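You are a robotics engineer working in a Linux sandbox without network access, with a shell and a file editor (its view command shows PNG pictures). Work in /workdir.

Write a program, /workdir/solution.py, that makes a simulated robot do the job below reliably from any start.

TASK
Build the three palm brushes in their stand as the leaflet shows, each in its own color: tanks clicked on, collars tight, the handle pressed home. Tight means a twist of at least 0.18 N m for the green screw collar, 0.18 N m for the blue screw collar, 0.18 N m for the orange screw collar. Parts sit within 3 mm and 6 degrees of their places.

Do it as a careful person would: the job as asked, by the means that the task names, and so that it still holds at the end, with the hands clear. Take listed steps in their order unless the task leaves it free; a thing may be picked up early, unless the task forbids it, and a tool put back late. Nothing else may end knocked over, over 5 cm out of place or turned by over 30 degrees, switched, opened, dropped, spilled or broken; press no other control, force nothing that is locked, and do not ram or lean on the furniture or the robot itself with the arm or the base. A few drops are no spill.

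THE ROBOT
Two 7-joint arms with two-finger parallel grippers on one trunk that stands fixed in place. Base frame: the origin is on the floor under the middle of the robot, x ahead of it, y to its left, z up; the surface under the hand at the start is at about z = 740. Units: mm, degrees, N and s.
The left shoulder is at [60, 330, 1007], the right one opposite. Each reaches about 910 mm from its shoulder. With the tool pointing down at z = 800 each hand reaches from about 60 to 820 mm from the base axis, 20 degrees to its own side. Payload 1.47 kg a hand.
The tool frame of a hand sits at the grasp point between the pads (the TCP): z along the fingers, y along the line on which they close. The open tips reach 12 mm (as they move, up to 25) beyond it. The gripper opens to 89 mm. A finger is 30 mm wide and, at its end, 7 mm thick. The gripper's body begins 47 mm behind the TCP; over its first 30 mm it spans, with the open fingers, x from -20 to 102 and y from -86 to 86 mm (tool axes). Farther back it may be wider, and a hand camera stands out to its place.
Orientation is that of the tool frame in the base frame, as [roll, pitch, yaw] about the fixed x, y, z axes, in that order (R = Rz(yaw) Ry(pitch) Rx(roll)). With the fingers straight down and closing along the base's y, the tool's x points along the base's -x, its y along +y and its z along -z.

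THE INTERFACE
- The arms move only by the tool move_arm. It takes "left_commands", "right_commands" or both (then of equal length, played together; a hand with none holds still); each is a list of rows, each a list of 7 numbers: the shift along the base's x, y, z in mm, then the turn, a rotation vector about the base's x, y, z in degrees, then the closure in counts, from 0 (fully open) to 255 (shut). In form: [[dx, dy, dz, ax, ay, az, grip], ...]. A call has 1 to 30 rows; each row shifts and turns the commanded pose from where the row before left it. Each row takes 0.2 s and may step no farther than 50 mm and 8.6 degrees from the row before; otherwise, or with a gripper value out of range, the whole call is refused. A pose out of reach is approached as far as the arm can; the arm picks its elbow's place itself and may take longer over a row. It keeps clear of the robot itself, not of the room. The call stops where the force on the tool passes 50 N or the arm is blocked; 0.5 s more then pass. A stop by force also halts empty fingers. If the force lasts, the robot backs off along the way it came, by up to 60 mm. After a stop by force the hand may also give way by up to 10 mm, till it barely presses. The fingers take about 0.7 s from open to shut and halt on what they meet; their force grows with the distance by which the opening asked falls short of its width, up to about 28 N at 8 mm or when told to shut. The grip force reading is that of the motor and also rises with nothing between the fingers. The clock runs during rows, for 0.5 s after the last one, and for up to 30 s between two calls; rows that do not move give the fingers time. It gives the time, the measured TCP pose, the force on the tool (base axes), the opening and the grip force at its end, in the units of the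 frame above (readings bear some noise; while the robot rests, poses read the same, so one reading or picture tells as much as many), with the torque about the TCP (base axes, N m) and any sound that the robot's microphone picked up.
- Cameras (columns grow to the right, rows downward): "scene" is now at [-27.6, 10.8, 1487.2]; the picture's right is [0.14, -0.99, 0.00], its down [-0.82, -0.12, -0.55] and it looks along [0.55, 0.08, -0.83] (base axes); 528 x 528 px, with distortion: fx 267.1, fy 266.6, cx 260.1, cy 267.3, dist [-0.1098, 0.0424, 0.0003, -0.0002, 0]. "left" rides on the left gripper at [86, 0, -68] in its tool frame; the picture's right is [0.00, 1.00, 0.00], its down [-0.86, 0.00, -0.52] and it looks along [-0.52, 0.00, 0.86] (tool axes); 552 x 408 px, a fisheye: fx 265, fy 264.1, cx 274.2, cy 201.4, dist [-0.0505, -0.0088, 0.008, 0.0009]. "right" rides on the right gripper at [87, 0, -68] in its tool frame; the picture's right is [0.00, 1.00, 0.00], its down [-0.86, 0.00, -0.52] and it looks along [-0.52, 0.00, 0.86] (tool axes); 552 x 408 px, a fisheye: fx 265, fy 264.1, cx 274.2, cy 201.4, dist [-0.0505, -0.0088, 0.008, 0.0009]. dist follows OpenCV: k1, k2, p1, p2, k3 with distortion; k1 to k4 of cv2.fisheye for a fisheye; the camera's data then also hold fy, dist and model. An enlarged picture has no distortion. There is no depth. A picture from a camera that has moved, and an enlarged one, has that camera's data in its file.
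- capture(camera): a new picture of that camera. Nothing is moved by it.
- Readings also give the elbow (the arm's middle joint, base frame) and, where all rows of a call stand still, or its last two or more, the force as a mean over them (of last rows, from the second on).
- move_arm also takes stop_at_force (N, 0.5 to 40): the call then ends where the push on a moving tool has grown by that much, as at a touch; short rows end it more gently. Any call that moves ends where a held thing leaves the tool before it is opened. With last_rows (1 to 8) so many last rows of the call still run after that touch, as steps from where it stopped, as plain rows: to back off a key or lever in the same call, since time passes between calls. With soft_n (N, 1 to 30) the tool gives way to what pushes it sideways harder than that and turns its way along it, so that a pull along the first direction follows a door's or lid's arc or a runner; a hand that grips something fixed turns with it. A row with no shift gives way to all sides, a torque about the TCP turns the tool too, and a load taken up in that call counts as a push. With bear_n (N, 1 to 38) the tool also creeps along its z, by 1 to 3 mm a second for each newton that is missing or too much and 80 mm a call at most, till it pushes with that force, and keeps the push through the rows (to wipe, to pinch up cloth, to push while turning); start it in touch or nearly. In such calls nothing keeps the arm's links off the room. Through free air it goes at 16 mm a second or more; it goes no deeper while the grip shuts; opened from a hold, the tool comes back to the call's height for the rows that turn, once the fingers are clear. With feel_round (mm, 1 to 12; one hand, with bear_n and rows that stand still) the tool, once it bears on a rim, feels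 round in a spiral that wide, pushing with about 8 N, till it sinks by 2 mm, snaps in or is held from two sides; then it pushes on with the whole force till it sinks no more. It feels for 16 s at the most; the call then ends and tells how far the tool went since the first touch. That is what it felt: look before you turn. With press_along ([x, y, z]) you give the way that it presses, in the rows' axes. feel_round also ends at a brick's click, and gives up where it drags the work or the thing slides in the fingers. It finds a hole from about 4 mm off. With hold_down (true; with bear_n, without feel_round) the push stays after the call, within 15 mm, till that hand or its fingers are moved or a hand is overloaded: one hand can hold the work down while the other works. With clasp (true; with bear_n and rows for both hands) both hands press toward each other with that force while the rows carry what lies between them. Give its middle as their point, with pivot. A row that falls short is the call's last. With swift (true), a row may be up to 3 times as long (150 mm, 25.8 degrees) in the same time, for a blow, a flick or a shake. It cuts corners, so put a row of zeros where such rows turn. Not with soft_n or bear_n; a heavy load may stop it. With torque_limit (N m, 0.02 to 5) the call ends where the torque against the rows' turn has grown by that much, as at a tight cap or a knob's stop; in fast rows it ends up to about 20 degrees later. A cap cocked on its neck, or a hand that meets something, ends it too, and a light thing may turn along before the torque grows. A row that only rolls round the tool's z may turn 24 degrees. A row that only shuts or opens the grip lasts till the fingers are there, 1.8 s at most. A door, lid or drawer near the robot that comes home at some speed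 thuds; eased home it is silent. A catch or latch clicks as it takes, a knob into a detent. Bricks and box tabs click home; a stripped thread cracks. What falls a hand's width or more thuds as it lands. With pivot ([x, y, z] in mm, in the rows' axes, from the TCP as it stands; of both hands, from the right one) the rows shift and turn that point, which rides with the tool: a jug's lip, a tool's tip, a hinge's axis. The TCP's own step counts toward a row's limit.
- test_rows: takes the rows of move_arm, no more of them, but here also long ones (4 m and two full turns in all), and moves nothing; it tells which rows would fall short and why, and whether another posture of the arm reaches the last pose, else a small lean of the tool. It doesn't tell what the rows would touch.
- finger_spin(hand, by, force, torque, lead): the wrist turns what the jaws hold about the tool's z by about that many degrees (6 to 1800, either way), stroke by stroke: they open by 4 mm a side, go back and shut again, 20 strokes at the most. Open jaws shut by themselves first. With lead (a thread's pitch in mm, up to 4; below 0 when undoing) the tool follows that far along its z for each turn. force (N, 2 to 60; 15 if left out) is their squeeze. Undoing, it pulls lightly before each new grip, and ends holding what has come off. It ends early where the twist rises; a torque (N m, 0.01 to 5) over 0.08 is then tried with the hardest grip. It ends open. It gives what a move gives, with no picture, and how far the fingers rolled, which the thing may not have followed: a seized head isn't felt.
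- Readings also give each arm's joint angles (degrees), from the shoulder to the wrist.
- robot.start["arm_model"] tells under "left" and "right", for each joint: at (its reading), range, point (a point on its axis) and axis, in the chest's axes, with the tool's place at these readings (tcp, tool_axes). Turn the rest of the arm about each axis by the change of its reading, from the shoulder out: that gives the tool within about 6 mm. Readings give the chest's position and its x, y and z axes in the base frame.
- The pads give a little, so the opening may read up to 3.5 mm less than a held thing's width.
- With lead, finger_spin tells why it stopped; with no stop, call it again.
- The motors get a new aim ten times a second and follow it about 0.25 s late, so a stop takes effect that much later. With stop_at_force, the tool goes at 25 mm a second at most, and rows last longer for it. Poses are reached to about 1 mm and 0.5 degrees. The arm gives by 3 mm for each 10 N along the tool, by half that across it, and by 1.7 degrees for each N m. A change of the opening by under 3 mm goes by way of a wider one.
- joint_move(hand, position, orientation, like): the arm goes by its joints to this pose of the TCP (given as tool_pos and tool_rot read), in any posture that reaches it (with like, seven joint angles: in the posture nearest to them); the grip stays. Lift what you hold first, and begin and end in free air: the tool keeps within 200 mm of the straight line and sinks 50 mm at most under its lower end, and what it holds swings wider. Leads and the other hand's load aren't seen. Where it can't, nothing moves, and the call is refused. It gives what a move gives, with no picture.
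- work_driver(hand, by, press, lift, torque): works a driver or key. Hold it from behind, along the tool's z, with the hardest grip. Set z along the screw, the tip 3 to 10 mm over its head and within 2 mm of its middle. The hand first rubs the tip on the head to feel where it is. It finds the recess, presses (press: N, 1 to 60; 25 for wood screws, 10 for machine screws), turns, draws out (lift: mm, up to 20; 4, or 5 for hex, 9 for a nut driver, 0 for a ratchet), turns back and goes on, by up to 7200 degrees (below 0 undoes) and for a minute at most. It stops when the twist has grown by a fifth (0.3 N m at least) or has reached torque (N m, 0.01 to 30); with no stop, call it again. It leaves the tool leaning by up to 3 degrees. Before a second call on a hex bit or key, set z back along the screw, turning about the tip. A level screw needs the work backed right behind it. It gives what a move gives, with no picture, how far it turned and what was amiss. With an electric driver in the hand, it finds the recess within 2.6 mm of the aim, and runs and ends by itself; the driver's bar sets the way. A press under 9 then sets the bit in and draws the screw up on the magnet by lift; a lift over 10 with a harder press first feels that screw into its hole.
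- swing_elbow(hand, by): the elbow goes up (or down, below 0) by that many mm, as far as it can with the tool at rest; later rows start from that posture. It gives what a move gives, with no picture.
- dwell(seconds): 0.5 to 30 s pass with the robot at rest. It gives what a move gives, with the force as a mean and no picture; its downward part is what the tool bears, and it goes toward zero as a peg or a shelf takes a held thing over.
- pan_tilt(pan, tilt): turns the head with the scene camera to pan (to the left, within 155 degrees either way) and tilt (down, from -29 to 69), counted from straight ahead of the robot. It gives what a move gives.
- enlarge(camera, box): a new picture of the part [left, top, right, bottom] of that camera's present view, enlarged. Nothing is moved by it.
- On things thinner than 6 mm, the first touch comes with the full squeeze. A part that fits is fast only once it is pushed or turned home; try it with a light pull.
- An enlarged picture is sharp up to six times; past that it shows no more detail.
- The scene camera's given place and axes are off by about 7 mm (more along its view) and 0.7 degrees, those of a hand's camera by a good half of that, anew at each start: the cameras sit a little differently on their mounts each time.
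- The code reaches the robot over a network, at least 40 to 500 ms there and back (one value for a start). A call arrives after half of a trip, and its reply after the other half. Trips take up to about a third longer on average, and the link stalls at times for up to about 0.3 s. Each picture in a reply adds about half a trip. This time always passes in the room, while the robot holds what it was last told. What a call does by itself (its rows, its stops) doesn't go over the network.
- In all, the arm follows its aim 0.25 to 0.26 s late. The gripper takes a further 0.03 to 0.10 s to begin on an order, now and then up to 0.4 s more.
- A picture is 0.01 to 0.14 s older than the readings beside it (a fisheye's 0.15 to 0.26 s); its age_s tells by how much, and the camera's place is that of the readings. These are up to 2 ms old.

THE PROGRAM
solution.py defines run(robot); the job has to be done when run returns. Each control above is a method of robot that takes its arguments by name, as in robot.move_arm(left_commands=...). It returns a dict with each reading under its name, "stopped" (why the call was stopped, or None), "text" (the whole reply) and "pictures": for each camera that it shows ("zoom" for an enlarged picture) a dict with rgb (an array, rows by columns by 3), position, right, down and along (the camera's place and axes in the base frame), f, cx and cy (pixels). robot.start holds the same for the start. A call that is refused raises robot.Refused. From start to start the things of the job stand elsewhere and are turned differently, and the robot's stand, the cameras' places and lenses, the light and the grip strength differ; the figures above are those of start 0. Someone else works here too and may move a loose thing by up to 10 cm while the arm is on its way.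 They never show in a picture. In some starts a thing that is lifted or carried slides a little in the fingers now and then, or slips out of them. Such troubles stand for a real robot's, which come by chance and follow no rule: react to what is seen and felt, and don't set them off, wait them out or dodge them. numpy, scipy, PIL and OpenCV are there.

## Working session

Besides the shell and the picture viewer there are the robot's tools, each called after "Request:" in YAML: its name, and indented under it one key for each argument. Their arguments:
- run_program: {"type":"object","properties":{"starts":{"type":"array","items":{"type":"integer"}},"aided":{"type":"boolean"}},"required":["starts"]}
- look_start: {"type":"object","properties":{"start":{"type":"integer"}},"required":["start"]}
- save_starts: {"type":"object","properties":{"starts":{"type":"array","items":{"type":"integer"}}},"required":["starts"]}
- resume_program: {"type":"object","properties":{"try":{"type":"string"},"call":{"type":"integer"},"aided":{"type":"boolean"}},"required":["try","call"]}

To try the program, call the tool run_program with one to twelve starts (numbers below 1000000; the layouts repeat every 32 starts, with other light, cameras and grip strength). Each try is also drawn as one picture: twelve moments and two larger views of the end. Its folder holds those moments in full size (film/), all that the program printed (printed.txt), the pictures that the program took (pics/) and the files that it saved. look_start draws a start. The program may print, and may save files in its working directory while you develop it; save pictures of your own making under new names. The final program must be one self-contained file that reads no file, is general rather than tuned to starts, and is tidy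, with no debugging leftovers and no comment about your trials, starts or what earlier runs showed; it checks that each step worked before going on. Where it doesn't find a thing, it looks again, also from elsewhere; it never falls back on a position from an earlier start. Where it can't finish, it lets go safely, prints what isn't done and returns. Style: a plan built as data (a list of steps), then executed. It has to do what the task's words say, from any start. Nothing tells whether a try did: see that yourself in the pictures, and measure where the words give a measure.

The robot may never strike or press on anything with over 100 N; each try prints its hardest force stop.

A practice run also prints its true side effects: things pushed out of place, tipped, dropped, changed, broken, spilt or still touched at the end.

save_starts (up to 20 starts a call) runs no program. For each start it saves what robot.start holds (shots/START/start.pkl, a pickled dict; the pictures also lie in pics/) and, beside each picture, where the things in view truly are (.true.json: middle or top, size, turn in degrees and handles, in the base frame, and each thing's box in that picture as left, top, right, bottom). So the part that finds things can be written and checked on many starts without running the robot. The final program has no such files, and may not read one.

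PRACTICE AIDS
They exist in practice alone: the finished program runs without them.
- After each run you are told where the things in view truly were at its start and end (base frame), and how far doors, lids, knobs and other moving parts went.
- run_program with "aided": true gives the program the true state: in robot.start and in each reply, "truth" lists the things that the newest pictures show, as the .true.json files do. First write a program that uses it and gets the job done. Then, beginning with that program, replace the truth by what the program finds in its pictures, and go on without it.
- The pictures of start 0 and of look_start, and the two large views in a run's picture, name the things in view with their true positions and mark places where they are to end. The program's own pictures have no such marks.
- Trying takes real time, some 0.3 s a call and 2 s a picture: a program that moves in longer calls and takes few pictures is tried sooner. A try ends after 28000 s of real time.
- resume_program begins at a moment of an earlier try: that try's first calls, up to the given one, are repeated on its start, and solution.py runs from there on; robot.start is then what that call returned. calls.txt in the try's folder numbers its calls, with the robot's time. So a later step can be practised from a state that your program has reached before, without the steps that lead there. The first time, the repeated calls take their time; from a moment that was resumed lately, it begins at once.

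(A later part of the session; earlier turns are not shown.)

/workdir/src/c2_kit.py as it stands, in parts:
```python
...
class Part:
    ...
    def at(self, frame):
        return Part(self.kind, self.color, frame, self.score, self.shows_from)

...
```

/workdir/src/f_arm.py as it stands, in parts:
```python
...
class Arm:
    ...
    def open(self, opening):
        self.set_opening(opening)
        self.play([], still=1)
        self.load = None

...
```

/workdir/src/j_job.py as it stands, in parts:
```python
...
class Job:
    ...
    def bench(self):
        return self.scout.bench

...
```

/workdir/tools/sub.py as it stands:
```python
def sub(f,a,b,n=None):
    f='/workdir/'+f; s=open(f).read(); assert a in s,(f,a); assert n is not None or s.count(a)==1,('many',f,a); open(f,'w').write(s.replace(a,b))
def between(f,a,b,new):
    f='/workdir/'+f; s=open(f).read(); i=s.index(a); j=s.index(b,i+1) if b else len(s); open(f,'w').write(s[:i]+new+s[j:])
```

```bash
cd /workdir && cat src/g_bench.py src/h_plan.py
```

```text
# ------------------------------------------------------------------ what stands where

STACK = ("head", "valve", "tank", "plunger", "button", "collar")
OWN_COLORS = {"valve": "red", "plunger": "white", "handle": "wood"}


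def sight_lines(view, part):
    """Points between a camera and a part, off the part and off what it is stacked with."""
    points = np.linspace(part.corners[::37], view.camera.p, 40).reshape(-1, 3)
    points = points[norm((points - part.centre)[:, :2], axis=1) > 30]
    return np.c_[np.vstack([points, view.camera.p]), np.zeros(len(points) + 1)]


class Bench:
    """The stand, the leaflet and the parts, as they were last seen."""

    def __init__(self, stand, order, leaflet):
        self.stand, self.order, self.leaflet = stand, order, leaflet
        self.loose = []
        self.built = {}     # by kind and by the brush that it belongs to
        self.clicked = {}    # by brush, whether its tank is clicked on; None stands for the handle
        self.stops = []     # where parts have been set down on their way

    def unbuilt(self):
        places = [*itertools.product(STACK, COLORS), ("handle", None)]
        return [(kind, OWN_COLORS.get(kind, brush)) for kind, brush in places if (kind, brush) not in self.built]

    def missing(self):
        return list((Counter(self.unbuilt()) - Counter((part.kind, part.color) for part in self.loose)).elements())

    def stack(self, brush):
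        return [self.built[kind, brush] for kind in FITTINGS if (kind, brush) in self.built]

    def seat(self, kind, brush):
        """The part as it will sit when it has been put in."""
        if kind == "handle":
            place, axes = self.stand.out([SOCKET_X, 0, 0]), self.stand.R @ spin(UP * 90)
        else:
            wide = [part for part in self.stack(brush)[:STACK.index(kind)] if part.shape.radius > 20]
            place, axes = wide[-1].centre if wide else self.seat_centre(brush), self.stand.R
        return Part(kind, OWN_COLORS.get(kind, brush), Frame([*place[:2], FITTINGS[kind].seat], axes))

    def seat_centre(self, brush):
        return self.stand.out(seat_place(brush, self.order))

    def move_stand(self, frame):
        stand = Stand(frame, self.stand.home)
        self.built = {place: part.at(stand @ self.stand.inverse() @ part.frame) for place, part in self.built.items()}
        self.stand = stand

    def grounds(self):
        return [Block(self.stand.frame_of(surface) @ Frame([*surface.centre, surface.top - 20]), (*surface.half, 20))
                for surface in (TABLE, BOARD, PLATE)]

    def things(self, without=None):
        """All that stands on the ground, as obstacles."""
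        width, height = LEAFLET_SIZE
        blocks = [Block(self.leaflet @ Frame([15, 0, height / 2]), (21, width / 2 + 8, height / 2 + 10))]
        blocks += [Block(frame @ Frame([x, y, top - 15]), (radius, 15))
                   for frame, posts in ((self.stand, RINGS), (self.stand.home, HOLDERS)) for x, y, radius, top in posts]
        blocks += [block for part in self.loose if part is not without for block in part.blocks(3)]
        return blocks + [block for part in self.built.values() for block in part.blocks()]

    def blocks(self, without=None):
        return self.grounds() + self.things(without)

    def hide_in(self, view, target=None):
        """Leave all that is known out of a view, except for a target and what lies behind it."""
        width, height = LEAFLET_SIZE
        face = self.leaflet.out(lattice([0], np.linspace(-0.5, 0.5, 22) * width, np.linspace(0, height, 16))[:, :3])
        others = [part for part in [*self.loose, *self.built.values()] if part is not target]
        behind = np.zeros_like(view.hidden)
        for hull, blocks in [(face, self.things()[:1])] + [piece for part in others for piece in part.pieces()]:
            hull = hull[view.camera.into(hull)[:, 2] > 30]
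            if len(hull) > 2:
                in_front = target is None or clearance(blocks, BASE, sight_lines(view, target), 1) < 0
                cover(view.hidden if in_front else behind, view.project(hull), 255, 2)
        if target is not None:
            cover(behind, view.project(target.corners), 0, int(12 * view.scale(target.centre)))
            view.hidden |= behind

    def free_spots(self, near, count=10):
        """Level places with room round them, the best first."""
        grid = self.stand.home.out(lattice(range(-165, 100, 20), range(-300, 520, 20), [BOARD_Z + 8])[:, :3])
        room = np.min([block.distance(grid) for block in self.things()], axis=0)
        spots = []
        used = sum(norm(grid - stop, axis=1) < 50 for stop in self.stops[-3:-1])
        for i in np.argsort(0.12 * norm(grid - near, axis=1) - np.minimum(room, 100) + 20 * used):
            grounds = grounds_near(self.stand, grid[i], 42)
            if (room[i] > 42 and grounds in ([BOARD_Z], [TABLE_Z]) and len(spots) < count
                    and all(norm(grid[i] - spot) > 50 for spot in spots)):
                spots.append(vec(*grid[i, :2], grounds[0]))
        return spots
# ------------------------------------------------------------------ choosing grasps and placings

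# What a grasp can be good for, with the cost of the detour that this means.
PURPOSES = {"seat": 0, "upright": 100, "lying": 200}
FALLS = {"seat": [0], "upright": [0], "lying": [0, 2.5, 5, 8]}  # how far above its place a part may be let go
SKEWS = (0, 15, -15, 25, 30, -30, 35, -45, 45, -55, 60, -60, 75, -75, 90, -90, 120, -120, 125, -145, 150, -150)
LIFT, DRAG, LEAST_GAP, MOST_LEAN = 28.0, 36.0, 1.2, 66.0

Grasp = namedtuple("Grasp", [
    "cost", "arm", "tool", "width", "opening",
    "blind",    # whether the camera sees badly from its standoff
    "way",      # how the hand moves first with the part
], defaults=[UP * LIFT])
Placing = namedtuple("Placing", "purpose goal tool route")


def skewed(skew):
    """Tool axes in a part's frame: the fingers close across its axis and lean against it by skew."""
    return spin([0, skew, 0]) @ downward(0)


@lru_cache(None)
def holds(kind, band, skew, purpose):
    """Where the TCP may lie in a part's frame for a grasp, and what each falls short by; the best first."""
    shape, fitting, axes, tip = SHAPES[kind], FITTINGS[kind], skewed(skew), tip_reach(band.width)
    middle = UP * (band.low + band.high) / 2
    places = middle - lattice(np.arange(-16, 17, 2), [0], tip - np.arange(-8, 21, 0.75))[:, :3] @ axes.T

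    def on_pad(points, side, end):
        x, _, z = np.moveaxis((points - places[:, None]) @ axes, 2, 0)
        return (np.abs(x) < PAD_HALF_WIDTH + side) & (z < tip + end) & (z > tip - PAD_LENGTH + 6), x, tip - z

    touch, across, depth = on_pad(UP * np.arange(band.low + 0.25, band.high, 0.5)[:, None], -3, -0.8)
    length = touch.sum(axis=1) / 2
    across, depth = (np.sum(values * touch, axis=1) / np.maximum(2 * length, 1) for values in (across, depth))
    lack = 40 / (np.minimum(length, 16) + 1) + 0.3 * np.abs(across) + 0.1 * np.abs(depth - 16)
    wider = shape.edges[np.abs(shape.edges[:, 1]) > band.width / 2 + 0.5, :3]
    good = (length >= 2.5) & ~on_pad(wider, 1, 0.9)[0].any(axis=1)
    x, _, z = np.moveaxis(places[:, None] + vec([-PAD_HALF_WIDTH, 0, tip], [PAD_HALF_WIDTH, 0, tip]) @ axes.T, 2, 0)
    above = {"seat": z - fitting.free + fitting.drop, "upright": z, "lying": x * np.sign(skew) + shape.radius}
    fall = np.maximum(LEAST_GAP + 0.6 - above[purpose].min(axis=1), 0)
    good, lack = good & (fall <= max(FALLS[purpose])), lack + 1.2 * fall
    order = np.argsort(lack[good])
    return places[good][order], lack[good][order]


def pinches(part, axes):
    """Where the TCP may lie to pinch a part with these tool axes, what each place falls short by, and the width."""
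    skin = (part.frame.out(part.shape.edges[:, :3]) - part.centre) @ axes
    x, y, z = skin.T
    width = np.ptp(y)
    tips = lattice(range(-20, 21, 2), [y.min() + width / 2], z.min() + np.arange(4, 30))[:, :3]
    on_pad = (np.abs(x - tips[:, :1]) < PAD_HALF_WIDTH - 3) & (z < tips[:, 2:] - 2)
    tips, on_pad = tips[on_pad.any(axis=1)], on_pad[on_pad.any(axis=1)]
    bulges = np.where(on_pad, np.array([[y], [-y]]), -np.inf)
    touch = bulges > bulges.max(axis=2, keepdims=True) - 0.4
    one, other = touch @ skin / touch.sum(axis=2, keepdims=True)
    short, slant = 1 - (one - other)[:, 1] / width, norm((one - other)[:, ::2], axis=1) / width
    across, _, depth = (tips - (one + other) / 2).T
    lack = 100 * short + 20 * slant + 0.3 * np.abs(across) + 0.3 * np.abs(depth - 16)
    good = (short < 0.08) & (slant < 0.45) & (width < FULL_OPENING - 20)
    return Frame(part.centre, axes).out(tips[good] - UP * tip_reach(width)), lack[good], width


def cheapest_first(grasps):
    return sorted(filter(None, grasps), key=lambda grasp: grasp.cost)


def end_frames(purpose, shape, seat):
    """The ways a part may be turned when it is put down for a purpose."""
    tips = [spin([0, 90, 0]), spin([0, -90, 0])] if purpose == "lying" else [np.eye(3)]
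    return [spin(UP * yaw) @ seat.frame.R @ tip for yaw in range(0, 360, 15 if shape.round else 180) for tip in tips]


def room_for(blocks, tool, width, opening):
    """How much room the hand has to come, to close and to lift; or to set down, to open and to leave."""
    shut, wide = hand_balls(width), hand_balls(opening)
    return min([clearance(blocks, tool.shifted(-back * tool.axis), wide, 14) for back in (0, 15, 38, STANDOFF)]
               + [clearance(blocks, tool.shifted(UP * up), shut, 14) for up in (0, LIFT / 2, LIFT)])


class Planner:
    """Finds how a part can get to its seat, if need be by way of a stop on the board."""

    def __init__(self, bench, arms, seat):
        self.bench, self.arms, self.seat = bench, arms, seat
        self.can_seat, self.surroundings = lru_cache(None)(self.can_seat), lru_cache(None)(self.surroundings)

    def others(self, arm):
        return [block for other in self.arms if other is not arm for block in other.blocks()]

    def can_seat(self, arm, band, skew):
        places, _ = holds(self.seat.kind, band, skew, "seat")
        grip, blocks = Frame(places[0], skewed(skew)), self.bench.blocks()
        release = self.seat.frame.p + UP * self.seat.fitting.drop
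        tools = [Frame(release, axes) @ grip for axes in end_frames("seat", self.seat.shape, self.seat)]
        return any(room_for(blocks, tool, band.width, band.width + 10) > 0
                   and arm.reaches(tool.shifted(UP * 60), tool, standoff(tool))
                   for tool in sorted(tools, key=arm.effort))

    def options(self, part, purposes):
        """Hand, axes and purpose of every grasp to be thought of, each with the least that it costs."""
        part = part.facing(np.cross(UP, part.frame.axis) if 1 < part.tilt < 179 else level(90))
        for turn, skew in itertools.product(range(0, 360, 15 if part.shape.round else 180), SKEWS):
            frame = part.frame @ Frame(np.zeros(3), spin(UP * turn))
            tool = Frame(part.centre, frame.R @ skewed(skew))
            if angle(tool.axis, -UP) > MOST_LEAN:
                continue
            for arm in self.arms:
                tried = sum(kind == part.kind and angle(axis, UP @ skewed(skew)) < 12 for kind, axis in arm.in_vain)
                effort = arm.effort(tool) + 0.02 * norm(arm.aim.p - tool.p) + 70 * tried
                for purpose, band in itertools.product(purposes, part.fitting.bands):
                    last_lean = skew - np.sign(skew) * 90 if purpose == "lying" else skew
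                    if -62 < last_lean < 37 and (skew or purpose != "lying"):
                        yield PURPOSES[purpose] + 0.6 * abs(last_lean) + effort, arm, frame, skew, band, purpose

    def surroundings(self, part):
        """What stands round a part, that with the ground, and what of it the finger tips may meet."""
        things = nearby(self.bench.things(part), part.centre, 350)
        blocks = self.bench.grounds() + things
        return things, blocks, nearby(blocks, part.centre, part.shape.bound + 45)

    def grasp(self, part, arm, axes, places, costs, width):
        """The best grasp with these tool axes at one of these places, or None."""
        things, blocks, close = self.surroundings(part)
        for opening in width + vec(20, 9):
            tips = np.vstack([lattice(np.linspace(-1, 1, 5) * PAD_HALF_WIDTH, vec(w, w + 14, -w, -w - 14) / 2,
                                      [tip_reach(w)]) for w in (width, opening)])[:, :3] @ axes.T
            gaps = np.min([block.distance(places[:, None] + tips).min(axis=1) for block in close]
                          + [np.full(len(places), 3.0)], axis=0)
            best = np.argmin(costs - gaps + 1000 * (gaps < LEAST_GAP))
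            tool = Frame(places[best], axes)
            if (gaps[best] >= LEAST_GAP and room_for(blocks, tool, width, opening) >= LEAST_GAP - 0.1
                    and arm.reaches(standoff(tool), tool, tool.shifted(UP * LIFT))):
                camera = standoff(tool).out(arm.mount.p)
                gaze = np.linspace([*camera, 0], [*part.centre, 12], 12)[:-2]
                blind = clearance(things, BASE, gaze) < 0 or angle(camera - part.centre, UP) > 62
                tight = 1.2 * (14 - room_for(things, tool, width, opening)) + 0.5 * (width + 20 - opening)
                awkward = not arm.reaches(standoff(tool), tool, at_ease=True)
                return Grasp(costs[best] + tight + 20 * blind + 40 * awkward, arm, tool, width, opening, blind)
        return None

    def grasps(self, part, purposes=tuple(PURPOSES)):
        """The grasps that are possible, the best first."""
        waiting = []
        for cost, arm, frame, skew, band, purpose in sorted(self.options(part, purposes), key=lambda way: way[0]):
            while waiting and waiting[0].cost <= cost + 3:
                yield waiting.pop(0)
            places, lacks = holds(part.kind, band, skew, purpose)
            if len(places) and (purpose != "seat" or self.can_seat(arm, band, skew)):
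                grasp = self.grasp(part, arm, frame.R @ skewed(skew), frame.out(places), cost + lacks, band.width)
                waiting = cheapest_first([*waiting, grasp])
        yield from waiting

    def any_grasps(self, part):
        """Grasps that are good enough to move a part: proper ones, then pinches on its outermost points."""
        yield from self.grasps(part, ("upright", "lying"))
        for lean in (0, 25, -25):
            ways = [(axes, *pinches(part, axes)) for axes in (downward(yaw, lean, yaw) for yaw in range(0, 360, 15))]
            yield from cheapest_first(
                self.grasp(part, arm, axes, places, lacks + arm.effort(Frame(part.centre, axes)), width)
                for axes, places, lacks, width in ways if len(places) for arm in self.arms)

    def drags(self, part):
        """Ways to set the shut finger tips on top of a part and to drag it into the open."""
        things, blocks, _ = self.surroundings(part)
        walls = things + [ground for ground in self.bench.grounds() if ground.frame.p[2] + 18 > part.bottom]
        crest = part.corners[part.corners[:, 2] > part.corners[:, 2].max() - 0.5].mean(axis=0)

        def freedom(bearing):
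            points = part.centre + np.linspace(0, DRAG * level(bearing), 8)
            return np.sqrt(np.clip(np.min([wall.distance(points) for wall in walls], axis=0), 0, 40)).sum()

        for bearing in sorted(self.bench.stand.yaw + np.arange(0, 360, 10), key=freedom, reverse=True)[:12]:
            way = DRAG * level(bearing)
            if beyond(self.bench.stand, part.centre + way, TABLE) > -40:
                continue
            for lean, turn, y, arm in itertools.product((0, 30, 55), (0, 180), (0, 2.5, -2.5, 5, -5), self.arms):
                edge = np.sign(lean) * (13 if turn else -13)
                tool = Frame(crest, downward(bearing + turn, lean, bearing + 180)) @ Frame([edge, y, -tip_reach(0)])
                if (all(room_for(blocks, tool.shifted(share * way), 0, 0) > 0.8 for share in np.linspace(0, 1, 6))
                        and arm.reaches(standoff(tool), tool, tool.shifted(way), at_ease=True)):
                    yield Grasp(0, arm, tool, 0, 0, True, way)

    def goals(self, arm, purpose):
        """The ways to put down the part in a hand for a purpose: the cost, how it is let go and how it ends."""
        load = arm.load
        spots = [self.seat.frame.p] if purpose == "seat" else self.bench.free_spots(self.seat.centre)
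        for (rank, spot), axes in itertools.product(enumerate(spots), end_frames(purpose, load.shape, self.seat)):
            goal = load.at(Frame(spot, axes))
            goal = goal.shifted(UP * load.fitting.drop if purpose == "seat" else spot - [*goal.centre[:2], goal.bottom])
            averted = angle(goal.frame.axis, -level(arm.bearing(spot)))     # it will be taken from its top end
            for fall in FALLS[purpose]:
                yield 6 * rank + 0.5 * averted * (purpose == "lying") + 3 * fall, goal.shifted(UP * fall), goal

    def placings(self, arm):
        """Where and how the part in this hand can be put, the best first."""
        load, blocks, width = arm.load, self.bench.blocks(), arm.opening

        def possible(purpose, rise):
            ways = [(cost, goal, end, goal.frame @ load.frame.inverse()) for cost, goal, end in self.goals(arm, purpose)]
            for _, goal, end, tool in sorted(ways, key=lambda way: way[0] + arm.effort(way[3])):
                if (angle(tool.axis, -UP) <= MOST_LEAN and room_for(blocks, tool, width, width + 10) >= 0
                        and clearance(blocks, tool, HAND_BODY) >= 4
                        and arm.reaches(tool.shifted(UP * rise), tool, standoff(tool))
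                        and (purpose != "lying" or any(self.grasps(end, ("seat", "upright"))))):
                    yield goal, tool

        for purpose in PURPOSES if load.shape.round else ["seat"]:
            rise = LIFT + (load.fitting.mouth - load.fitting.seat) * (purpose == "seat")
            for goal, tool in itertools.islice(possible(purpose, rise), 8):
                route = arm.route(tool.shifted(UP * rise), blocks + self.others(arm), then=(tool, standoff(tool)))
                if route:
                    yield Placing(purpose, goal, tool, route)
```

```bash
cd /workdir && cat src/i_scout.py src/d3_fit.py
```

```text
# ------------------------------------------------------------------ looking around

GAZE = vec(-0.36, 0, 0.933)     # from a hand's camera past its fingers, in the tool's axes
NEAR_TILES = [(0, 0), (0, 330), (0, -330)]
FAR_TILES = [(0, 660), (280, 380), (280, -330), (280, 700)]
SWEEP = sorted(itertools.product((-140, 60, 240), range(-330, 700, 190)), key=lambda place: norm(place))
# For the left hand: its yaw and lean, its camera's distance, and how far left of the middle seat it aims.
CALIBRATION_VIEWS = ((75, 0, 250, 70), (90, 0, 165, 0), (0, 0, 200, -60), (-90, 0, 165, 0), (-100, 0, 250, -50),
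                     (-60, 30, 240, 0), (0, 0, 200, 70))


class Scout:
    """Finds and measures things with the three cameras, and keeps the bench up to date."""

    def __init__(self, link, arms):
        self.link, self.arms = link, arms
        self.head = Eye(link, "scene", link.robot.start["pictures"]["scene"])
        self.bench = None
        self.mirages = []   # sightings that a close look did not bear out
        self.vain_searches = 0

    def obstacles(self, arm):
        unknown = [Block(Frame([700, 0, TABLE_Z]), (500, 900, 150))]
        others = [block for other in self.arms if other is not arm for block in other.blocks()]
        return (self.bench.blocks() if self.bench else unknown) + others

    def park(self, *arms):
        for arm in arms:
            for _ in range(4):
                if norm(arm.aim.p - arm.rest.p) < 20:
                    break
                route = arm.route(arm.rest, self.obstacles(arm))
                if route:
                    arm.travel(route, still=0)
                else:
                    arm.shift(UP * 40, step=5, stop_at_force=8)
            else:
                raise Trouble(f"the {arm.side} hand has no clear way to its rest")

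    def make_way(self, arm):
        self.park(*(other for other in self.arms if other is not arm))

    def from_head(self, point, radius):
        return self.head.look(Eye.given(self.head.lens), point, radius)

    def hover(self, arm, point, distance, yaws, lean=0.0):
        """Bring a hand's camera over a point, at the first of these yaws that it can take."""
        self.make_way(arm)
        for stretch, yaw in itertools.product((0, 12, 25, 40), yaws):
            axes = spin(level(arm.bearing(point) - 90) * stretch) @ downward(yaw, lean, yaw)
            goal = Frame(point - axes @ (arm.mount.p + distance * GAZE), axes)
            route = arm.reaches(goal) and arm.route(goal, self.obstacles(arm), FULL_OPENING)
            if route:
                arm.set_opening(FULL_OPENING)
                arm.travel(route)
                return True
        return False

    def hovering(self, point, distance, sides=3):
        """Gives the nearer arm each time it has its camera over a point, from another side."""
        arm = min(self.arms, key=lambda arm: norm(point - arm.shoulder) + 0.3 * norm(point - arm.aim.p))
        for turn in np.roll([0, 100, -100], self.vain_searches)[:sides]:
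            if self.hover(arm, point, distance, arm.bearing(point) + turn + vec(0, 45, -45)):
                yield arm

    def find_stand(self):
        self.park(*self.arms)
        for gaze in (None, (0, 52), (25, 48), (-25, 48)):
            if gaze:
                self.link("pan_tilt", pan=gaze[0], tilt=gaze[1])
                self.head.lens = self.link("capture", camera="scene")["pictures"]["scene"]
            for y in (0, 280, -280):
                view = self.from_head(vec(530, y, PLATE_Z), 240)
                view.gains = rough_gains(view)
                stand, order = stand_in(view) or (None, None)
                if stand:
                    self.head.gains = grey_gains(view, stand)
                    leaflet = leaflet_in(self.from_head(stand.out([200, 0, PLATE_Z]), 420), stand)
                    if leaflet:
                        self.bench = Bench(stand, order, leaflet)
                        self.bench.loose = self.handle_in(self.from_head(stand.out(HANDLE_HOME), 240))
                        return
        raise Trouble("the stand and its leaflet were not found")

    def calibrate(self, side):
        arm, bench = next(arm for arm in self.arms if arm.side == side), self.bench
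        eye, middle = arm.eye, bench.stand.out([0, 0, PLATE_Z])
        eye.correction, eye.offset = BASE, np.zeros(3)
        views, tools = [], []
        for yaw, lean, distance, y in np.multiply(CALIBRATION_VIEWS, [arm.outward, 1, 1, arm.outward]):
            if self.hover(arm, bench.stand.out([0, y, PLATE_Z]), distance, [yaw], lean):
                views.append(arm.look(middle, 115))
                tools.append(arm.tool)
        if len(views) < 5:
            raise Trouble(f"the {side} hand cannot view the stand")
        eye.offset = solve_offset(tools, [view.camera for view in views])
        eye.gains = np.median([grey_gains(view, bench.stand) for view in views], axis=0)
        for view in views:
            view.camera, view.gains = view.camera.shifted(eye.offset), eye.gains
        eye.correction, bench.stand = solve_camera(views, bench.stand, bench.order, 4, 20)

    def calibrate_head(self):
        bench = self.bench
        self.park(*self.arms)
        self.head.correction = BASE
        view = self.from_head(bench.stand.out([0, 0, PLATE_Z]), 240)
        self.head.correction, _ = solve_camera([view], bench.stand, bench.order, 8, 0.05)
        bench.loose = []
        bench.leaflet = leaflet_in(self.from_head(bench.stand.out([200, 0, PLATE_Z]), 420), bench.stand) or bench.leaflet

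    def handle_in(self, view):
        """The handle in its holders, as a list of one or of none."""
        home = self.bench.stand.home @ Frame(HANDLE_HOME)
        handle = max((track(view, Part("handle", "wood", home @ Frame(np.zeros(3), spin([lean, 0, 0]))), 12,
                            lambda part: (part.frame.p - home.p) / vec(3, 3, 0.5)) for lean in (-6, -3, 0, 3, 6)),
                     key=lambda part: part.score)
        return [handle] if handle.score > 0.3 else []

    def add_missing(self, views, least):
        """Take the missing parts that these views show into the bench's list. Gives them."""
        bench = self.bench
        for view in views:
            bench.hide_in(view)
        found = parts_in(views, [want for want in bench.missing() if want[0] != "handle"], bench.stand)
        found = [part for part in found if part.score > least and not any(map(part.overlaps, bench.loose))]
        bench.loose += found
        return found

    def search_round(self, point, radius, distance, sides=1):
        return any(self.add_missing([arm.look(point, radius)], LIKELY) for arm in self.hovering(point, distance, sides))

    def survey(self):
        """Find the missing parts: from the head and, where that misses or doubts one, from close by."""
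        bench = self.bench
        for tiles in (NEAR_TILES, FAR_TILES):
            if not bench.missing():
                return
            self.park(*self.arms)
            if ("handle", "wood") in bench.missing():
                bench.loose += self.handle_in(self.from_head(bench.stand.home.out(HANDLE_HOME) + UP * 65, 140))
            for part in self.add_missing([self.from_head(bench.stand.out([*tile, PLATE_Z]), 240) for tile in tiles], SEEN):
                if part.score < LIKELY or part.tilt > 5 or any(map(part.overlaps, self.mirages)):
                    bench.loose.remove(part)
                    self.search_round(part.centre, 75, 220, sides=2)
        for place in SWEEP:
            if bench.missing():
                self.search_round(bench.stand.out([*place, BOARD_Z]), 160, 300)
        self.vain_searches += bool(bench.missing())

    def examine(self, arm, part):
        """Measure a loose part from where the hand is; it may have been moved."""
        bench = self.bench
        for radius in (part.shape.bound + 30, 150):
            view = arm.look(part.centre, radius)
            bench.hide_in(view, part)
            if part.shape.round:
                raised = part.bottom if part.bottom > PLATE_Z + 3 else 0
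                found = [search(view, part.kind, part.color, view.project(part.centre), bench.stand, raised, [part.frame])]
                if found[0].score < SURE:
                    found += parts_in([view], [(part.kind, part.color)], bench.stand)
            else:
                found = self.handle_in(view)
            found = max(found, key=lambda seen: seen.score + 0.05 * seen.matches(part), default=None)
            if found and found.score > (CONFIRMED if found.matches(part) or not part.shape.round else LIKELY):
                bench.loose[bench.loose.index(part)] = found
                return found
        bench.loose.remove(part)
        self.mirages.append(part)
        raise Trouble(f"the {part} is not where it was")

    def seated(self, arm, seat):
        """The part as a hand's camera sees it in its seat, or None if it does not sit there."""
        view = arm.look(seat.centre, seat.shape.bound + 22)
        self.bench.hide_in(view, seat)
        part = track(view, seat.showing_from(seat.fitting.shows), 4, pointing(UP, 1.5), bottom_at(seat.bottom))
        free = fit(view, part, pointing(UP, 6), bottom_at(seat.bottom, 5), reaches=(2, 1.2, 0.7, 0.5))
        level_enough = free.tilt < 4.5 or seat.shape.radius < 10
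        if (part.score > 0.45 and norm(part.centre - seat.centre) < 4 and level_enough
                and abs(free.centre[2] - seat.centre[2]) < 3):
            return seat.shifted((part.centre - seat.centre) * [1, 1, 0])
        return None

    def follow_stand(self):
        """Measure the stand again, by its outline: it is loose and may have been moved."""
        bench, flat = self.bench, (pointing(UP, 0.05), bottom_at(BOARD_Z, 0.02))
        for arm in self.hovering(bench.stand.out([0, 0, PLATE_Z]), 330):
            known = Part("stand", "white", bench.stand.shifted(UP * BOARD_Z), shows_from=0)
            view = arm.look(known.centre, 165)
            bench.hide_in(view)
            found = track(view, known, 10, *flat)
            if found.score > LIKELY:
                if norm(found.corners - known.corners, axis=1).max() > 0.9:
                    bench.move_stand(found.frame)
                return
            view = arm.look(known.centre, 260)
            small = coarse(view, known.shape, known.centre)
            starts = [known.at(known.frame @ Frame([x, y, 0], spin(UP * turn))) for turn in range(-15, 16, 3)
                      for x, y in itertools.product((-90, -30, 30, 90), repeat=2)]
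            found = max((best_shift(small, start, 35) for start in starts), key=lambda part: part.score)
            found = track(view, found, 5, *flat)
            if found.score > 0.4:
                bench.move_stand(found.frame)
        raise Trouble("the stand is not seen well")

    def look_at_seat(self, seat):
        sightings = (self.seated(arm, seat) for arm in self.hovering(seat.centre, 190 + seat.shape.height / 2))
        return next(filter(None, sightings), None)

    def inspect(self, brush):
        """See how far a brush is really built, and whether its next part lies askew on it."""
        bench = self.bench
        for kind in STACK[len(bench.stack(brush))::-1] if brush else ["handle"]:
            known = bench.built.pop((kind, brush), None)
            part = self.look_at_seat(known or bench.seat(kind, brush))
            if part:
                bench.built[kind, brush] = part
                return
            seat = bench.seat(kind, brush)
            if brush and (kind, seat.color) in bench.missing() and self.find_askew(seat):
                return

    def find_askew(self, seat):
        """Whether a part is found on its seat without sitting in it; it then counts as loose."""
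        for arm in self.hovering(seat.centre, 200, sides=2):
            view = arm.look(seat.centre, seat.shape.bound + 30)
            self.bench.hide_in(view, seat)
            part = max((search(view, seat.kind, seat.color, view.project(seat.centre + UP * up), self.bench.stand,
                               seat.bottom + up) for up in (0, seat.fitting.mouth - seat.bottom)),
                       key=lambda part: part.score)
            if part.score > LIKELY and part.bottom > seat.bottom - 4:
                self.bench.loose.append(part)
                return True
        return False
# ------------------------------------------------------------------ fitting parts to pictures


def drawn(view, sight):
    """The pixels of the edge points, and the direction across each edge."""
    pixels = view.project(sight.points)
    along = unit(view.project(sight.points + sight.tangents * 0.1) - pixels)
    across = along[:, ::-1] * [1, -1]
    outward = view.project(sight.points + sight.outward * 0.1) - pixels
    return pixels, across * np.where(np.sum(across * outward, axis=1, keepdims=True) < 0, -1, 1)


def nearest_edges(view, part, reach):
    """For the part's edge points, the lines in the picture on which they should lie."""
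    sight = part.sight(view.camera.p)
    pixels, across = drawn(view, sight)
    span = max(reach * view.scale(part.centre), 2.0)
    steps = np.arange(-np.ceil(span) - 2, np.ceil(span) + 3)
    probes = pixels[:, None] + across[:, None] * steps[:, None]
    tone, paint = sample(view.tone, probes), sample(view.paint(part.paint), probes)
    strength = norm(tone[:, 2:] - tone[:, :-2], axis=2) / 2
    before, here, after = strength[:, :-2], strength[:, 1:-1], strength[:, 2:]
    leaving = (paint[:, :-4] - paint[:, 4:]) * sight.rimmed[:, None]
    merit = (np.sqrt(here) * (here >= before) * (here > after) * np.exp(leaving)
             * np.exp(-(steps[2:-2] / span) ** 2 * 1.5))
    best = np.arange(len(pixels)), merit.argmax(axis=1)
    before, here, after = before[best], here[best], after[best]
    offset = steps[2:-2][best[1]] + (after - before) / np.maximum(4 * here - 2 * before - 2 * after, 1e-6)
    weights = sight.weights * here ** 2 / (here ** 2 + view.grain ** 2) * view.shows(pixels)
    good = (merit[best] > 0) & (weights > 0)
    return sight.points[good], across[good], (np.sum(pixels * across, axis=1) + offset)[good], weights[good]


def fit(view, part, *rules, reaches=(3, 2, 1.2, 0.7, 0.5)):
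    """Move a part till its edges lie on those of the picture. Rules give further misses to keep small."""
    for reach in reaches:
        points, across, lines, weights = nearest_edges(view, part, reach)
        if len(points) < 8:
            break
        start, local, scale = part, part.frame.into(points), view.scale(part.centre)
        blur = max(0.5 / scale, 0.12)

        def moved(x):
            return start.at(start.frame.turned(x[3:], start.centre).shifted(x[:3]))

        def misses(x):
            there = moved(x)
            gaps = (np.sum(view.project(there.frame.out(local)) * across, axis=1) - lines) / scale
            return np.concatenate([gaps, x / 10] + [np.ravel(rule(there)) for rule in rules])

        here, slope, x = misses(np.zeros(6)), slopes(misses, np.zeros(6)), np.zeros(6)
        trust = np.ones(len(here))
        for softness in (1, 0.5, 0.3):
            gaps = (here + slope @ x)[:len(points)]
            trust[:len(points)] = 30 * weights / blur ** 2 / (1 + (gaps / max(softness * reach, blur)) ** 2) ** 2
            x = -np.linalg.solve(slope.T * trust @ slope, slope.T * trust @ here)
        part = moved(x)
    return part


def scores(view, part, span=0):
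    """From 0 to 1, how well the part matches when shifted by up to span steps of two pixels each way."""
    sight = part.sight(view.camera.p)
    pixels, across = drawn(view, sight)
    facing = np.arctan2(across[:, 1], across[:, 0])

    def share(maps, spots, unseen, weights=1.0, layers=0):
        weights = np.ones(len(spots), np.float32) * np.float32(weights)
        weights /= np.maximum(weights.sum(axis=-1, keepdims=True), 1e-9)
        shown = weights @ patches(view.shown_map, 0, spots, span)
        missing = 0.3 * (1 - shown)
        return (weights @ patches(maps, layers, spots, span) + missing * unseen) / (shown + missing)

    layers = np.round(facing / np.pi * DIRECTIONS).astype(int) % DIRECTIONS + DIRECTIONS * sight.outer
    sectors = np.cos(facing - np.arange(4)[:, None] * np.pi / 4) ** 4
    edges = share(view.edge_maps, pixels, 0.2, sectors * sight.weights, layers)
    paint = view.paint_map(part.paint)
    body = share(paint, view.project(sight.body), 0.7)
    score = (edges.mean(axis=0) + edges.min(axis=0)) / 2 * (0.2 + 0.8 * np.minimum(body / 0.75, 1))
    if part.shows_from is None and part.paint not in TABLE_PAINTS:  # its paint must end where it ends
        rim = pixels + across * max(2.5, 1.5 * view.scale(part.centre))
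        bare = len(sight.bare) / (len(sight.bare) + len(sight.body))
        score *= 1 - 0.6 * share(paint, rim[sight.rimmed], 0, sight.weights[sight.rimmed])
        score *= 1 - bare * share(paint, view.project(sight.bare), 0)
    return score


def pointing(axis, within):
    return lambda part: np.degrees(part.frame.axis - axis) / within


def bottom_at(z, within=0.1):
    return lambda part: (part.bottom - z) / within


def scored(view, part):
    part.score = float(scores(view, part)[0])
    return part


def slid(view, part, pixel, bottom):
    """The part with its middle on a pixel's ray and its lowest point at a height."""
    above = part.centre[2] - part.bottom
    return part.shifted(view.hit(pixel, bottom + above) - part.centre)


def best_shift(view, part, within):
    """The part moved on its level, by up to within mm, to where it matches best."""
    span = min(int(within * view.scale(part.centre) / 2) + 1, MARGIN // 4)
    found = scores(view, part, span)
    shift = 2 * (vec(*divmod(found.argmax(), 2 * span + 1))[::-1] - span)
    part = slid(view, part, view.project(part.centre) + shift, part.bottom)
    part.score = found.max()
    return part


def coarse(view, shape, point):
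    return view.reduced(max(32 / shape.bound, 0.9) / view.scale(point))


ATTITUDES = [Frame.along(np.zeros(3), spin(level(360 * i / count) * tilt) @ UP)
             for tilt, count in ((0, 1), (180, 1), (22, 8), (42, 12), (66, 12), (90, 24), (114, 12),
                                 (138, 10), (158, 6))
             for i in range(count)]


def search(view, kind, color, pixel, stand, raised=0.0, guesses=()):
    """The pose in which a part at about this pixel matches best. It may be raised to a given height."""
    point = view.hit(pixel, max(BOARD_Z, raised) + SHAPES[kind].height / 2)
    small = coarse(view, SHAPES[kind], point)
    tries = []
    for frame in [*ATTITUDES, *guesses]:
        part = Part(kind, color, frame, shows_from=0 if raised else None)
        ground = min(grounds_near(stand, point, 0 if part.lies_flat else part.shape.bound))
        tries.append(best_shift(small, slid(view, part, pixel, max(ground, raised)), 0.6 * part.shape.bound))
    best = sorted(tries, key=lambda part: -part.score)[:6]
    if best[0].score < 0.3:
        return best[0]
    return max((settle(view, small, part, stand) for part in {tries[0], *best} if part.score > 0.7 * best[0].score),
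               key=lambda part: part.score)


def can_rest(part, ground, stand, margin):
    """Whether the ground lies under the part's foot, and nothing higher is in the part's way."""
    heights = part.corners[:, 2]
    sunk = any(np.any((beyond(stand, part.corners, surface) < -margin) & (heights < surface.top - 4))
               for surface in (BOARD, PLATE))
    return not sunk and ground in grounds_near(stand, part.corners[heights < ground + 1.5].mean(axis=0), margin)


def settle(view, small, part, stand):
    """Fit a loose part, first freely and then resting on the ground that is under it."""
    level_rules = [pointing(part.frame.axis, 0.1)] if abs(part.frame.axis[2]) > 0.9999 else []
    rough = bottom_at(part.bottom, 8)
    part = fit(small, part, rough, *level_rules, reaches=(4, 3, 2, 1))
    part = fit(view, part, rough, *level_rules, reaches=(1.5, 0.7))
    scale, bottom = view.scale(part.centre), part.bottom
    doubt = 3 + 0.6 * view.f / scale ** 2 / part.shape.bound
    for ground in sorted((TABLE_Z, BOARD_Z, PLATE_Z), key=lambda z: abs(z - bottom)):
        there = slid(view, part, view.project(part.centre), ground)
        if abs(ground - bottom) < doubt and can_rest(there, ground, stand, 1.5 + 3 / scale):
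            part = fit(view, there, bottom_at(ground), *level_rules, reaches=(0.8, 0.5))
            propped = len(grounds_near(stand, part.centre, part.shape.bound)) > 1
            scored(view, part).score += 0.05 * len(level_rules) - 0.06 * (not part.lies_flat and not propped)
            return part
    scored(view, part).score -= 0.08
    return part


def track(view, part, within, *rules):
    """Fit a part that is known to lie about so, up to within mm off."""
    small = coarse(view, part.shape, part.centre)
    part = fit(small, best_shift(small, part, within), *rules, reaches=(3, 1.5))
    return scored(view, fit(view, part, *rules, reaches=(1.5, 0.8, 0.5)))


def in_fingers(view, tool, part):
    """Fit a held part, which may have slid or turned between the pads."""
    x, y, z = tool.R.T
    part, small = part.showing_from(0), coarse(view, part.shape, part.centre)

    def between(there):
        flat = 0 if there.shape.round else there.frame.R[:, 0] @ y
        return (there.centre - tool.p) @ y / 0.7, np.degrees(there.frame.axis @ y) / 0.7, np.degrees(flat) / 0.5

    def unmoved(way):
        return lambda there: ((there.centre - part.centre) @ unit(way) / 0.12,
                              *np.degrees(there.frame.axis - part.frame.axis) / 0.7)

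    def fitted(start, *rules):
        rough = fit(small, start, between, *rules)
        return scored(view, fit(view, rough, between, *rules, reaches=(1.2, 0.7, 0.5)))

    found = fitted(part, unmoved(view.camera.p - part.centre))
    if norm(found.centre - part.centre) > 1.2:      # then it has most likely slid straight down
        found = fitted(found, unmoved(np.cross(y, UP)))
    starts = [scored(small, part.at(part.frame.turned(y * turn, tool.p + 15 * z).shifted(x * across + z * along)))
              for turn in range(-20, 21, 10) for across in range(-9, 10, 3) for along in range(-6, 13, 3)]
    starts.sort(key=lambda start: -start.score)
    free = max(map(fitted, [found] + starts[:4]), key=lambda there: there.score)
    return (free if free.score > found.score + 0.06 else found).showing_from(None)
```

```bash
cd /workdir && cat dev/mock.py && cat dev/chaos.py && cat tools/build.sh
```

```text
exec(open('/workdir/dev/lib.py').read())
import traceback
VERB='-v' in sys.argv
def layout(rng,stand):
    parts=[Part('handle','wood',stand@Frame(HANDLE_HOME,spin([rng.uniform(-6,6),0,0])),1)]
    posts=[Block(stand@Frame([x,y,top-15]),(r,15)) for x,y,r,top in RINGS+HOLDERS]+parts[0].blocks()
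    for kind in STACK:
        for c in COLORS:
            while True:
                u=rng.random(); tilt=0
                if kind in('valve','plunger','tank') and u<.3: tilt={'valve':90,'plunger':81,'tank':90}[kind]
                elif kind=='tank' and u<.5: tilt=180
                elif '-hard' in sys.argv and u>.85: tilt=180
                p=stand.out([rng.uniform(-175,150),rng.uniform(-395,470),0])
                g=grounds_near(stand,p,SHAPES[kind].bound)
                if len(g)>1 or g[0]==PLATE_Z: continue
                q=Part(kind,OWN_COLORS.get(kind,c),Frame.along(p,spin(level(rng.uniform(0,360))*tilt)@UP),1)
                q=q.shifted(vec(*p[:2],g[0])-vec(*q.centre[:2],q.bottom))
                if kind not in('valve','plunger') and tilt==0 and rng.random()<.3:
                    R=SHAPES[kind].pieces[0].profile[:,0].max(); t=rng.uniform(np.degrees(np.arcsin(6.2/R)),np.degrees(np.arcsin(11.5/R))-8*(kind=='tank'))
                    e=rng.choice([0,0,0,180,180,180,90,-90]); n=level(e); at=vec(*BOARD.centre,0)+n*[*BOARD.half,0]+level(e+90)*[*BOARD.half,0]*rng.uniform(-.9,.9)
                    fr=Frame(stand.out(at)+n*(12/np.tan(np.radians(t))-R)+UP*TABLE_Z); q=q.at(fr.turned(level(e+90)*t,fr.p+n*R))
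                elif tilt in(90,81) and rng.random()<.6:
                    e=rng.choice([0,180]); n=level(e); q=q.shifted(vec(0,0,TABLE_Z-q.bottom)); q=q.shifted(n*(rng.uniform(0,20)+155-((q.corners-stand.out([-38,0,0]))@n).min()))
                if clearance(posts+[b for o in parts for b in o.blocks()],BASE,q.balls())>12: parts.append(q); break
    return parts
class Fake:
    class Refused(Exception): pass
    def __init__(s,seed):
        s.start=pickle.load(open(f'/workdir/shots/{seed%16}/start.pkl','rb')); rng=np.random.default_rng(seed)
        s.stand=Stand(Frame([rng.choice([458,508,558,608]),rng.uniform(-50,100),0])); s.parts=layout(rng,s.stand)
        s.leaflet=s.stand@Frame([215,rng.uniform(-150,150),TABLE_Z],spin(UP*rng.uniform(-8,8))@spin([0,27,0]))
        s.r={k:v for k,v in s.start.items() if k!='pictures'}; l=Link(s); s.a={n:Arm(l,n) for n in('left','right')}; s.held={}; s.jm=0
        for a in s.a.values(): a.q=a.joints; a.w=88.5
    def reply(s,stopped=None):
        for n,a in s.a.items():
            s.r.update({n+'_tool_pos':a.aim.p,n+'_tool_rot':Rotation.from_matrix(a.aim.R).as_euler('xyz',degrees=True),n+'_joint angles':a.q,n+'_gripper_width':a.w,n+'_ft_torque':[0,0,.5*(len(s.held)==2)],n+'_contact_force':[0,0,0]})
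        return dict(s.r,stopped=stopped,text='heard: snap'*any(h[0].fitting.snaps for h in s.held.values()))
    def hit(s,n,a):
        mine=s.held.get(n,(None,))[0]
        for p in s.parts:
            if p is not mine and norm(p.centre-a.aim.p)<200:
                c=clearance(p.blocks(),a.aim,hand_balls(a.w))
                if c<-1: print('   HIT',n,p,round(c,1))
        if a.aim.p[2]<950 and min(b.aim.p[2] for b in s.a.values() if b is not a)<950:
            o=[b for b in s.a.values() if b is not a][0]; c=clearance([Cluster(o.aim,hand_balls(o.w))],a.aim,hand_balls(a.w))
            if c<2: print('   HANDS',round(c,1))
    def move_arm(s,**k):
        for n,a in s.a.items():
            for row in k.get(n+'_commands',[]):
                f=3 if k.get('swift') else 1; roll=norm(np.cross(row[3:6],a.aim.axis))<.05 and norm(row[:3])<.01
                if norm(row[:3])>50*f or norm(row[3:6])>max(8.6*f,24*roll): raise s.Refused(str(row))
                a.aim=Frame(a.aim.p+row[:3],spin(row[3:6])@a.aim.R); q=a.chain.solve(a.q,a.aim,30)
                s.r['clock']+=max(.2,norm(row[:3])/25*('stop_at_force' in k))
                if q is None or q[3]<15 or np.abs(q).max()>175: print('   UNREACH',n,q)
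                else: a.q=q
                w=float(np.clip((252-row[6])/2.83,0,88.5))
                if n in s.held and w>a.w+1:
                    p,rel=s.held.pop(n)
                    if rel and p.shape.round and p.tilt>30: p.__dict__=p.shifted(UP*(max(grounds_near(s.stand,p.centre,0))-p.bottom)).__dict__
                    if p.tilt<1 and abs(p.bottom-p.fitting.seat-p.fitting.drop+p.fitting.push)<1: p.__dict__=p.shifted(UP*(p.fitting.seat-p.bottom)).__dict__; p.fixed=1
                    if getattr(p,'fixed',0) and p.kind=='collar' and rel is None: p.__dict__=p.shifted(UP*(max(830,p.bottom-2.6)-p.bottom)).__dict__; p.fixed=1
                if n not in s.held and w<a.w-1:
                    c=[(b.width,id(p),p) for p in s.parts for b in p.fitting.bands for h in np.linspace(b.low+.5,b.high-.5,9) for x,y,z in [a.aim.into(p.frame.out([0,0,h]))] if abs(x)<15 and abs(y)<6 and -38<z-tip_reach(b.width)<0 and w<b.width<a.w]
                    c=[(np.ptp(e[m,1]),0,p) for p in s.parts if p.shape.round and abs(p.frame.axis@a.aim.R[:,1])>.03 for e in [a.aim.into(p.frame.out(p.shape.edges[:,:3]))] for m in [(abs(e[:,0])<13)&(abs(e[:,1])<a.w/2)&(abs(e[:,2]-tip_reach(20)+19)<19)] if m.sum()>20] or c
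                    if c: a.w,_,p=max(c); s.held[n]=p,None if getattr(p,'fixed',0) else a.aim.inverse()@p.frame
                if n not in s.held: a.w=w
                elif s.held[n][1]: p,rel=s.held[n]; p.__dict__=p.at(a.aim@rel).__dict__
                s.hit(n,a)
        s.r['clock']+=.8
        return s.reply()
    def test_rows(s,**k): return dict(text='every row is in reach',stopped=None)
    def joint_move(s,hand,position,orientation,like):
        a=s.a[hand]; a.aim=Frame(position,Rotation.from_euler('xyz',orientation,degrees=True).as_matrix()); a.q=vec(*like); s.jm+=1; s.r['clock']+=4
        if hand in s.held: print('   joint move with load')
        return s.reply()
def _fs(s): s.park(*s.arms); r=s.link.robot; s.bench=Bench(r.stand,COLORS,r.leaflet); s.bench.loose=[r.parts[0]]
def _sv(s): s.park(*s.arms); s.bench.loose=[p.at(p.frame) for p in s.link.robot.parts if not getattr(p,'fixed',0)]
def _cal(s,side):
    arm=[a for a in s.arms if a.side==side][0]
    for yaw,lean,d,y in CALIBRATION_VIEWS:
        if not s.hover(arm,s.bench.stand.out([0,y*arm.outward,PLATE_Z]),d,[yaw*arm.outward],lean): print('   no cal view',yaw)
Scout.find_stand=_fs; Scout.survey=_sv; Scout.calibrate=_cal; Scout.calibrate_head=lambda s:None
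Scout.search_round=Scout.inspect=Scout.follow_stand=lambda *a:None; Scout.examine=lambda s,arm,p:p; Scout.seated=lambda s,v,seat,*a:seat; Arm.look=lambda *a,**k:1
in_fingers=lambda v,t,p:p
_g=Job.grip
def grip(s,part,g):
    if VERB or part.tilt>10: print(f"  {s.link.readings['clock']:.0f} {part} tilt {part.tilt:.0f} {g.arm.side} lean {angle(g.tool.axis,-UP):.0f} skew {angle(g.tool.axis,-part.frame.axis):.0f} cost {g.cost:.0f} cpu {time.process_time()-T0:.0f}") if VERB else 0
    s.link.robot.picks=getattr(s.link.robot,'picks',0)+1
    return _g(s,part,g)
Job.grip=grip
def drag(s,part,g):
    print('   DRAG',part,part.tilt); p=min(s.link.robot.parts,key=lambda p:norm(p.centre-part.centre)); p.__dict__=p.shifted(g.way).__dict__; s.bench.loose.remove(part)
Job.drag=drag
for seed in [int(a) for a in sys.argv[1:] if a.isdigit()]:
    r=Fake(seed); T0=time.process_time()
    try: run(r)
    except Trouble as e: print('  TROUBLE',e)
    print(seed,r.stand.p,'clock',round(r.r['clock']),'picks',r.picks,'jm',r.jm,'cpu',round(time.process_time()-T0))


# ---- dev chaos: practice drops
_RNG=[]; _N=[0]
_tr=Arm.travel
def _chaos(self,route,still=3):
    if not _RNG: _RNG.append(np.random.default_rng(int(abs(self.link.robot.start['right_tool_pos'][0])*10)+CHAOS_SEED))
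    rng=_RNG[0]
    if self.load is not None and route.posture is None and self.load.kind in CHAOS_KINDS and _N[0]<CHAOS_MAX and rng.random()<CHAOS_P:
        _N[0]+=1; k=rng.integers(1,len(route.last)+1); w=self.opening
        pre=self.commands(route.last[:k+2][:30]); rows=pre[self.side+'_commands']
        for row in rows[k-1:]: row[6]=int(252-2.83*(w+8))
        self.link('move_arm',swift=True,**pre); self.aim=self.tool; self.shut()
        log(' CHAOS dropped',self.load,'row',k,'of',len(route.last),self.tool.p,self.opening)
        raise Trouble('chaos')
    return _tr(self,route,still)
Arm.travel=_chaos
CHAOS_SEED,CHAOS_P,CHAOS_MAX,CHAOS_KINDS=0,.6,9,('head','valve')
PLAN[:]=PLAN[:11]
#!/bin/bash
cd /workdir; python3 - "$@" <<'PY'
import sys,glob
s='\n\n'.join(open(f).read() for f in sorted(glob.glob('src/*.py')))
for f in sys.argv[1:]: s+=open(f).read()
compile(s,'solution.py','exec'); open('solution.py','w').write(s)
PY
```

```bash
cd /workdir && (timeout 400 python3 -u dev/mock.py -v -hard 23 > tmp/mk1.txt 2>&1; grep -n -i -B6 -A3 "missed" tmp/mk1.txt | cut -c1-200 | head -60)
```

```text
8-  228 red valve tilt 90 right lean 55 skew 35 cost 168 cpu 14
9-  250 red valve tilt 0 right lean 0 skew 0 cost 20 cpu 15
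10-  279 red valve tilt 180 left lean 60 skew 120 cost 271 cpu 17
11-  305 red valve tilt 90 right lean 66 skew 25 cost 169 cpu 21
12-  328 red valve tilt 0 right lean 0 skew 0 cost 22 cpu 22
13-   HIT right red valve -5.0
14:put in the valve of the orange brush: the fingers missed the red valve
15-  344 red valve tilt 0 right lean 0 skew 0 cost 22 cpu 22
16-   HIT right red valve -5.0
17:put in the valve of the orange brush: the fingers missed the red valve
18-  360 red valve tilt 0 right lean 0 skew 0 cost 22 cpu 23
19-   HIT right red valve -5.0
20:put in the valve of the orange brush: the fingers missed the red valve
21-  376 red valve tilt 0 right lean 0 skew 0 cost 22 cpu 24
22-   HIT right red valve -5.0
23:put in the valve of the orange brush: the fingers missed the red valve
24-  392 red valve tilt 0 right lean 0 skew 0 cost 22 cpu 24
25-   HIT right red valve -5.0
26:put in the valve of the orange brush: the fingers missed the red valve
27-  410 red valve tilt 0 right lean 0 skew 0 cost 22 cpu 25
28-   HIT right red valve -5.0
29:put in the valve of the orange brush: the fingers missed the red valve
30-  426 red valve tilt 0 right lean 0 skew 0 cost 22 cpu 26
31-   HIT right red valve -5.0
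32:put in the valve of the orange brush: the fingers missed the red valve
33-  442 red valve tilt 0 right lean 0 skew 0 cost 22 cpu 26
34-   HIT right red valve -5.0
35:put in the valve of the orange brush: the fingers missed the red valve
36-  458 green tank tilt 0 right lean 25 skew 25 cost 39 cpu 32
37-  488 blue tank tilt 18 left lean 18 skew 0 cost 23 cpu 33
38-  509 white plunger tilt 0 left lean 0 skew 0 cost 18 cpu 34
```

```bash
cd /workdir && python3 - <<'E'
exec(open('tools/sub.py').read())
sub('dev/mock.py',"Scout.examine=lambda s,arm,p:p;","Scout.examine=_ex;")
sub('dev/mock.py',"def _cal(s,side):","""def _ex(s,arm,p):
    q=min((q for q in s.link.robot.parts if str(q)==str(p)),key=lambda q:norm(q.centre-p.centre)); q=q.at(q.frame); s.bench.loose[s.bench.loose.index(p)]=q; return q
def _cal(s,side):""")
E
(timeout 560 python3 -u dev/mock.py -hard 23 24 25 > tmp/mk1.txt 2>&1 &); timeout 560 python3 -u dev/mock.py -hard 26 28 29 > tmp/mk2.txt 2>&1; sleep 5; cut -c1-160 tmp/mk1.txt | uniq -c| head -30; cut -c1-160 tmp/mk2.txt | uniq -c | head -30
```

```text
      1 put in the collar of the orange brush: there is no place for the orange collar
      1 All three brushes are built and the handle is home.
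      1 23 [458.   46.2   0. ] clock 1039 picks 30 jm 17 cpu 71
      1    DRAG blue tank 180.0
      1 All three brushes are built and the handle is home.
      1 24 [508.   10.8   0. ] clock 961 picks 27 jm 14 cpu 71
      1 All three brushes are built and the handle is home.
      1 25 [558. -50.   0.] clock 1030 picks 30 jm 14 cpu 77
      1 All three brushes are built and the handle is home.
      1 26 [608.  -14.8   0. ] clock 1110 picks 32 jm 19 cpu 69
      1 All three brushes are built and the handle is home.
      1 28 [558.   82.7   0. ] clock 1040 picks 30 jm 16 cpu 95
      1 All three brushes are built and the handle is home.
      1 29 [608.   25.9   0. ] clock 927 picks 27 jm 12 cpu 57
```

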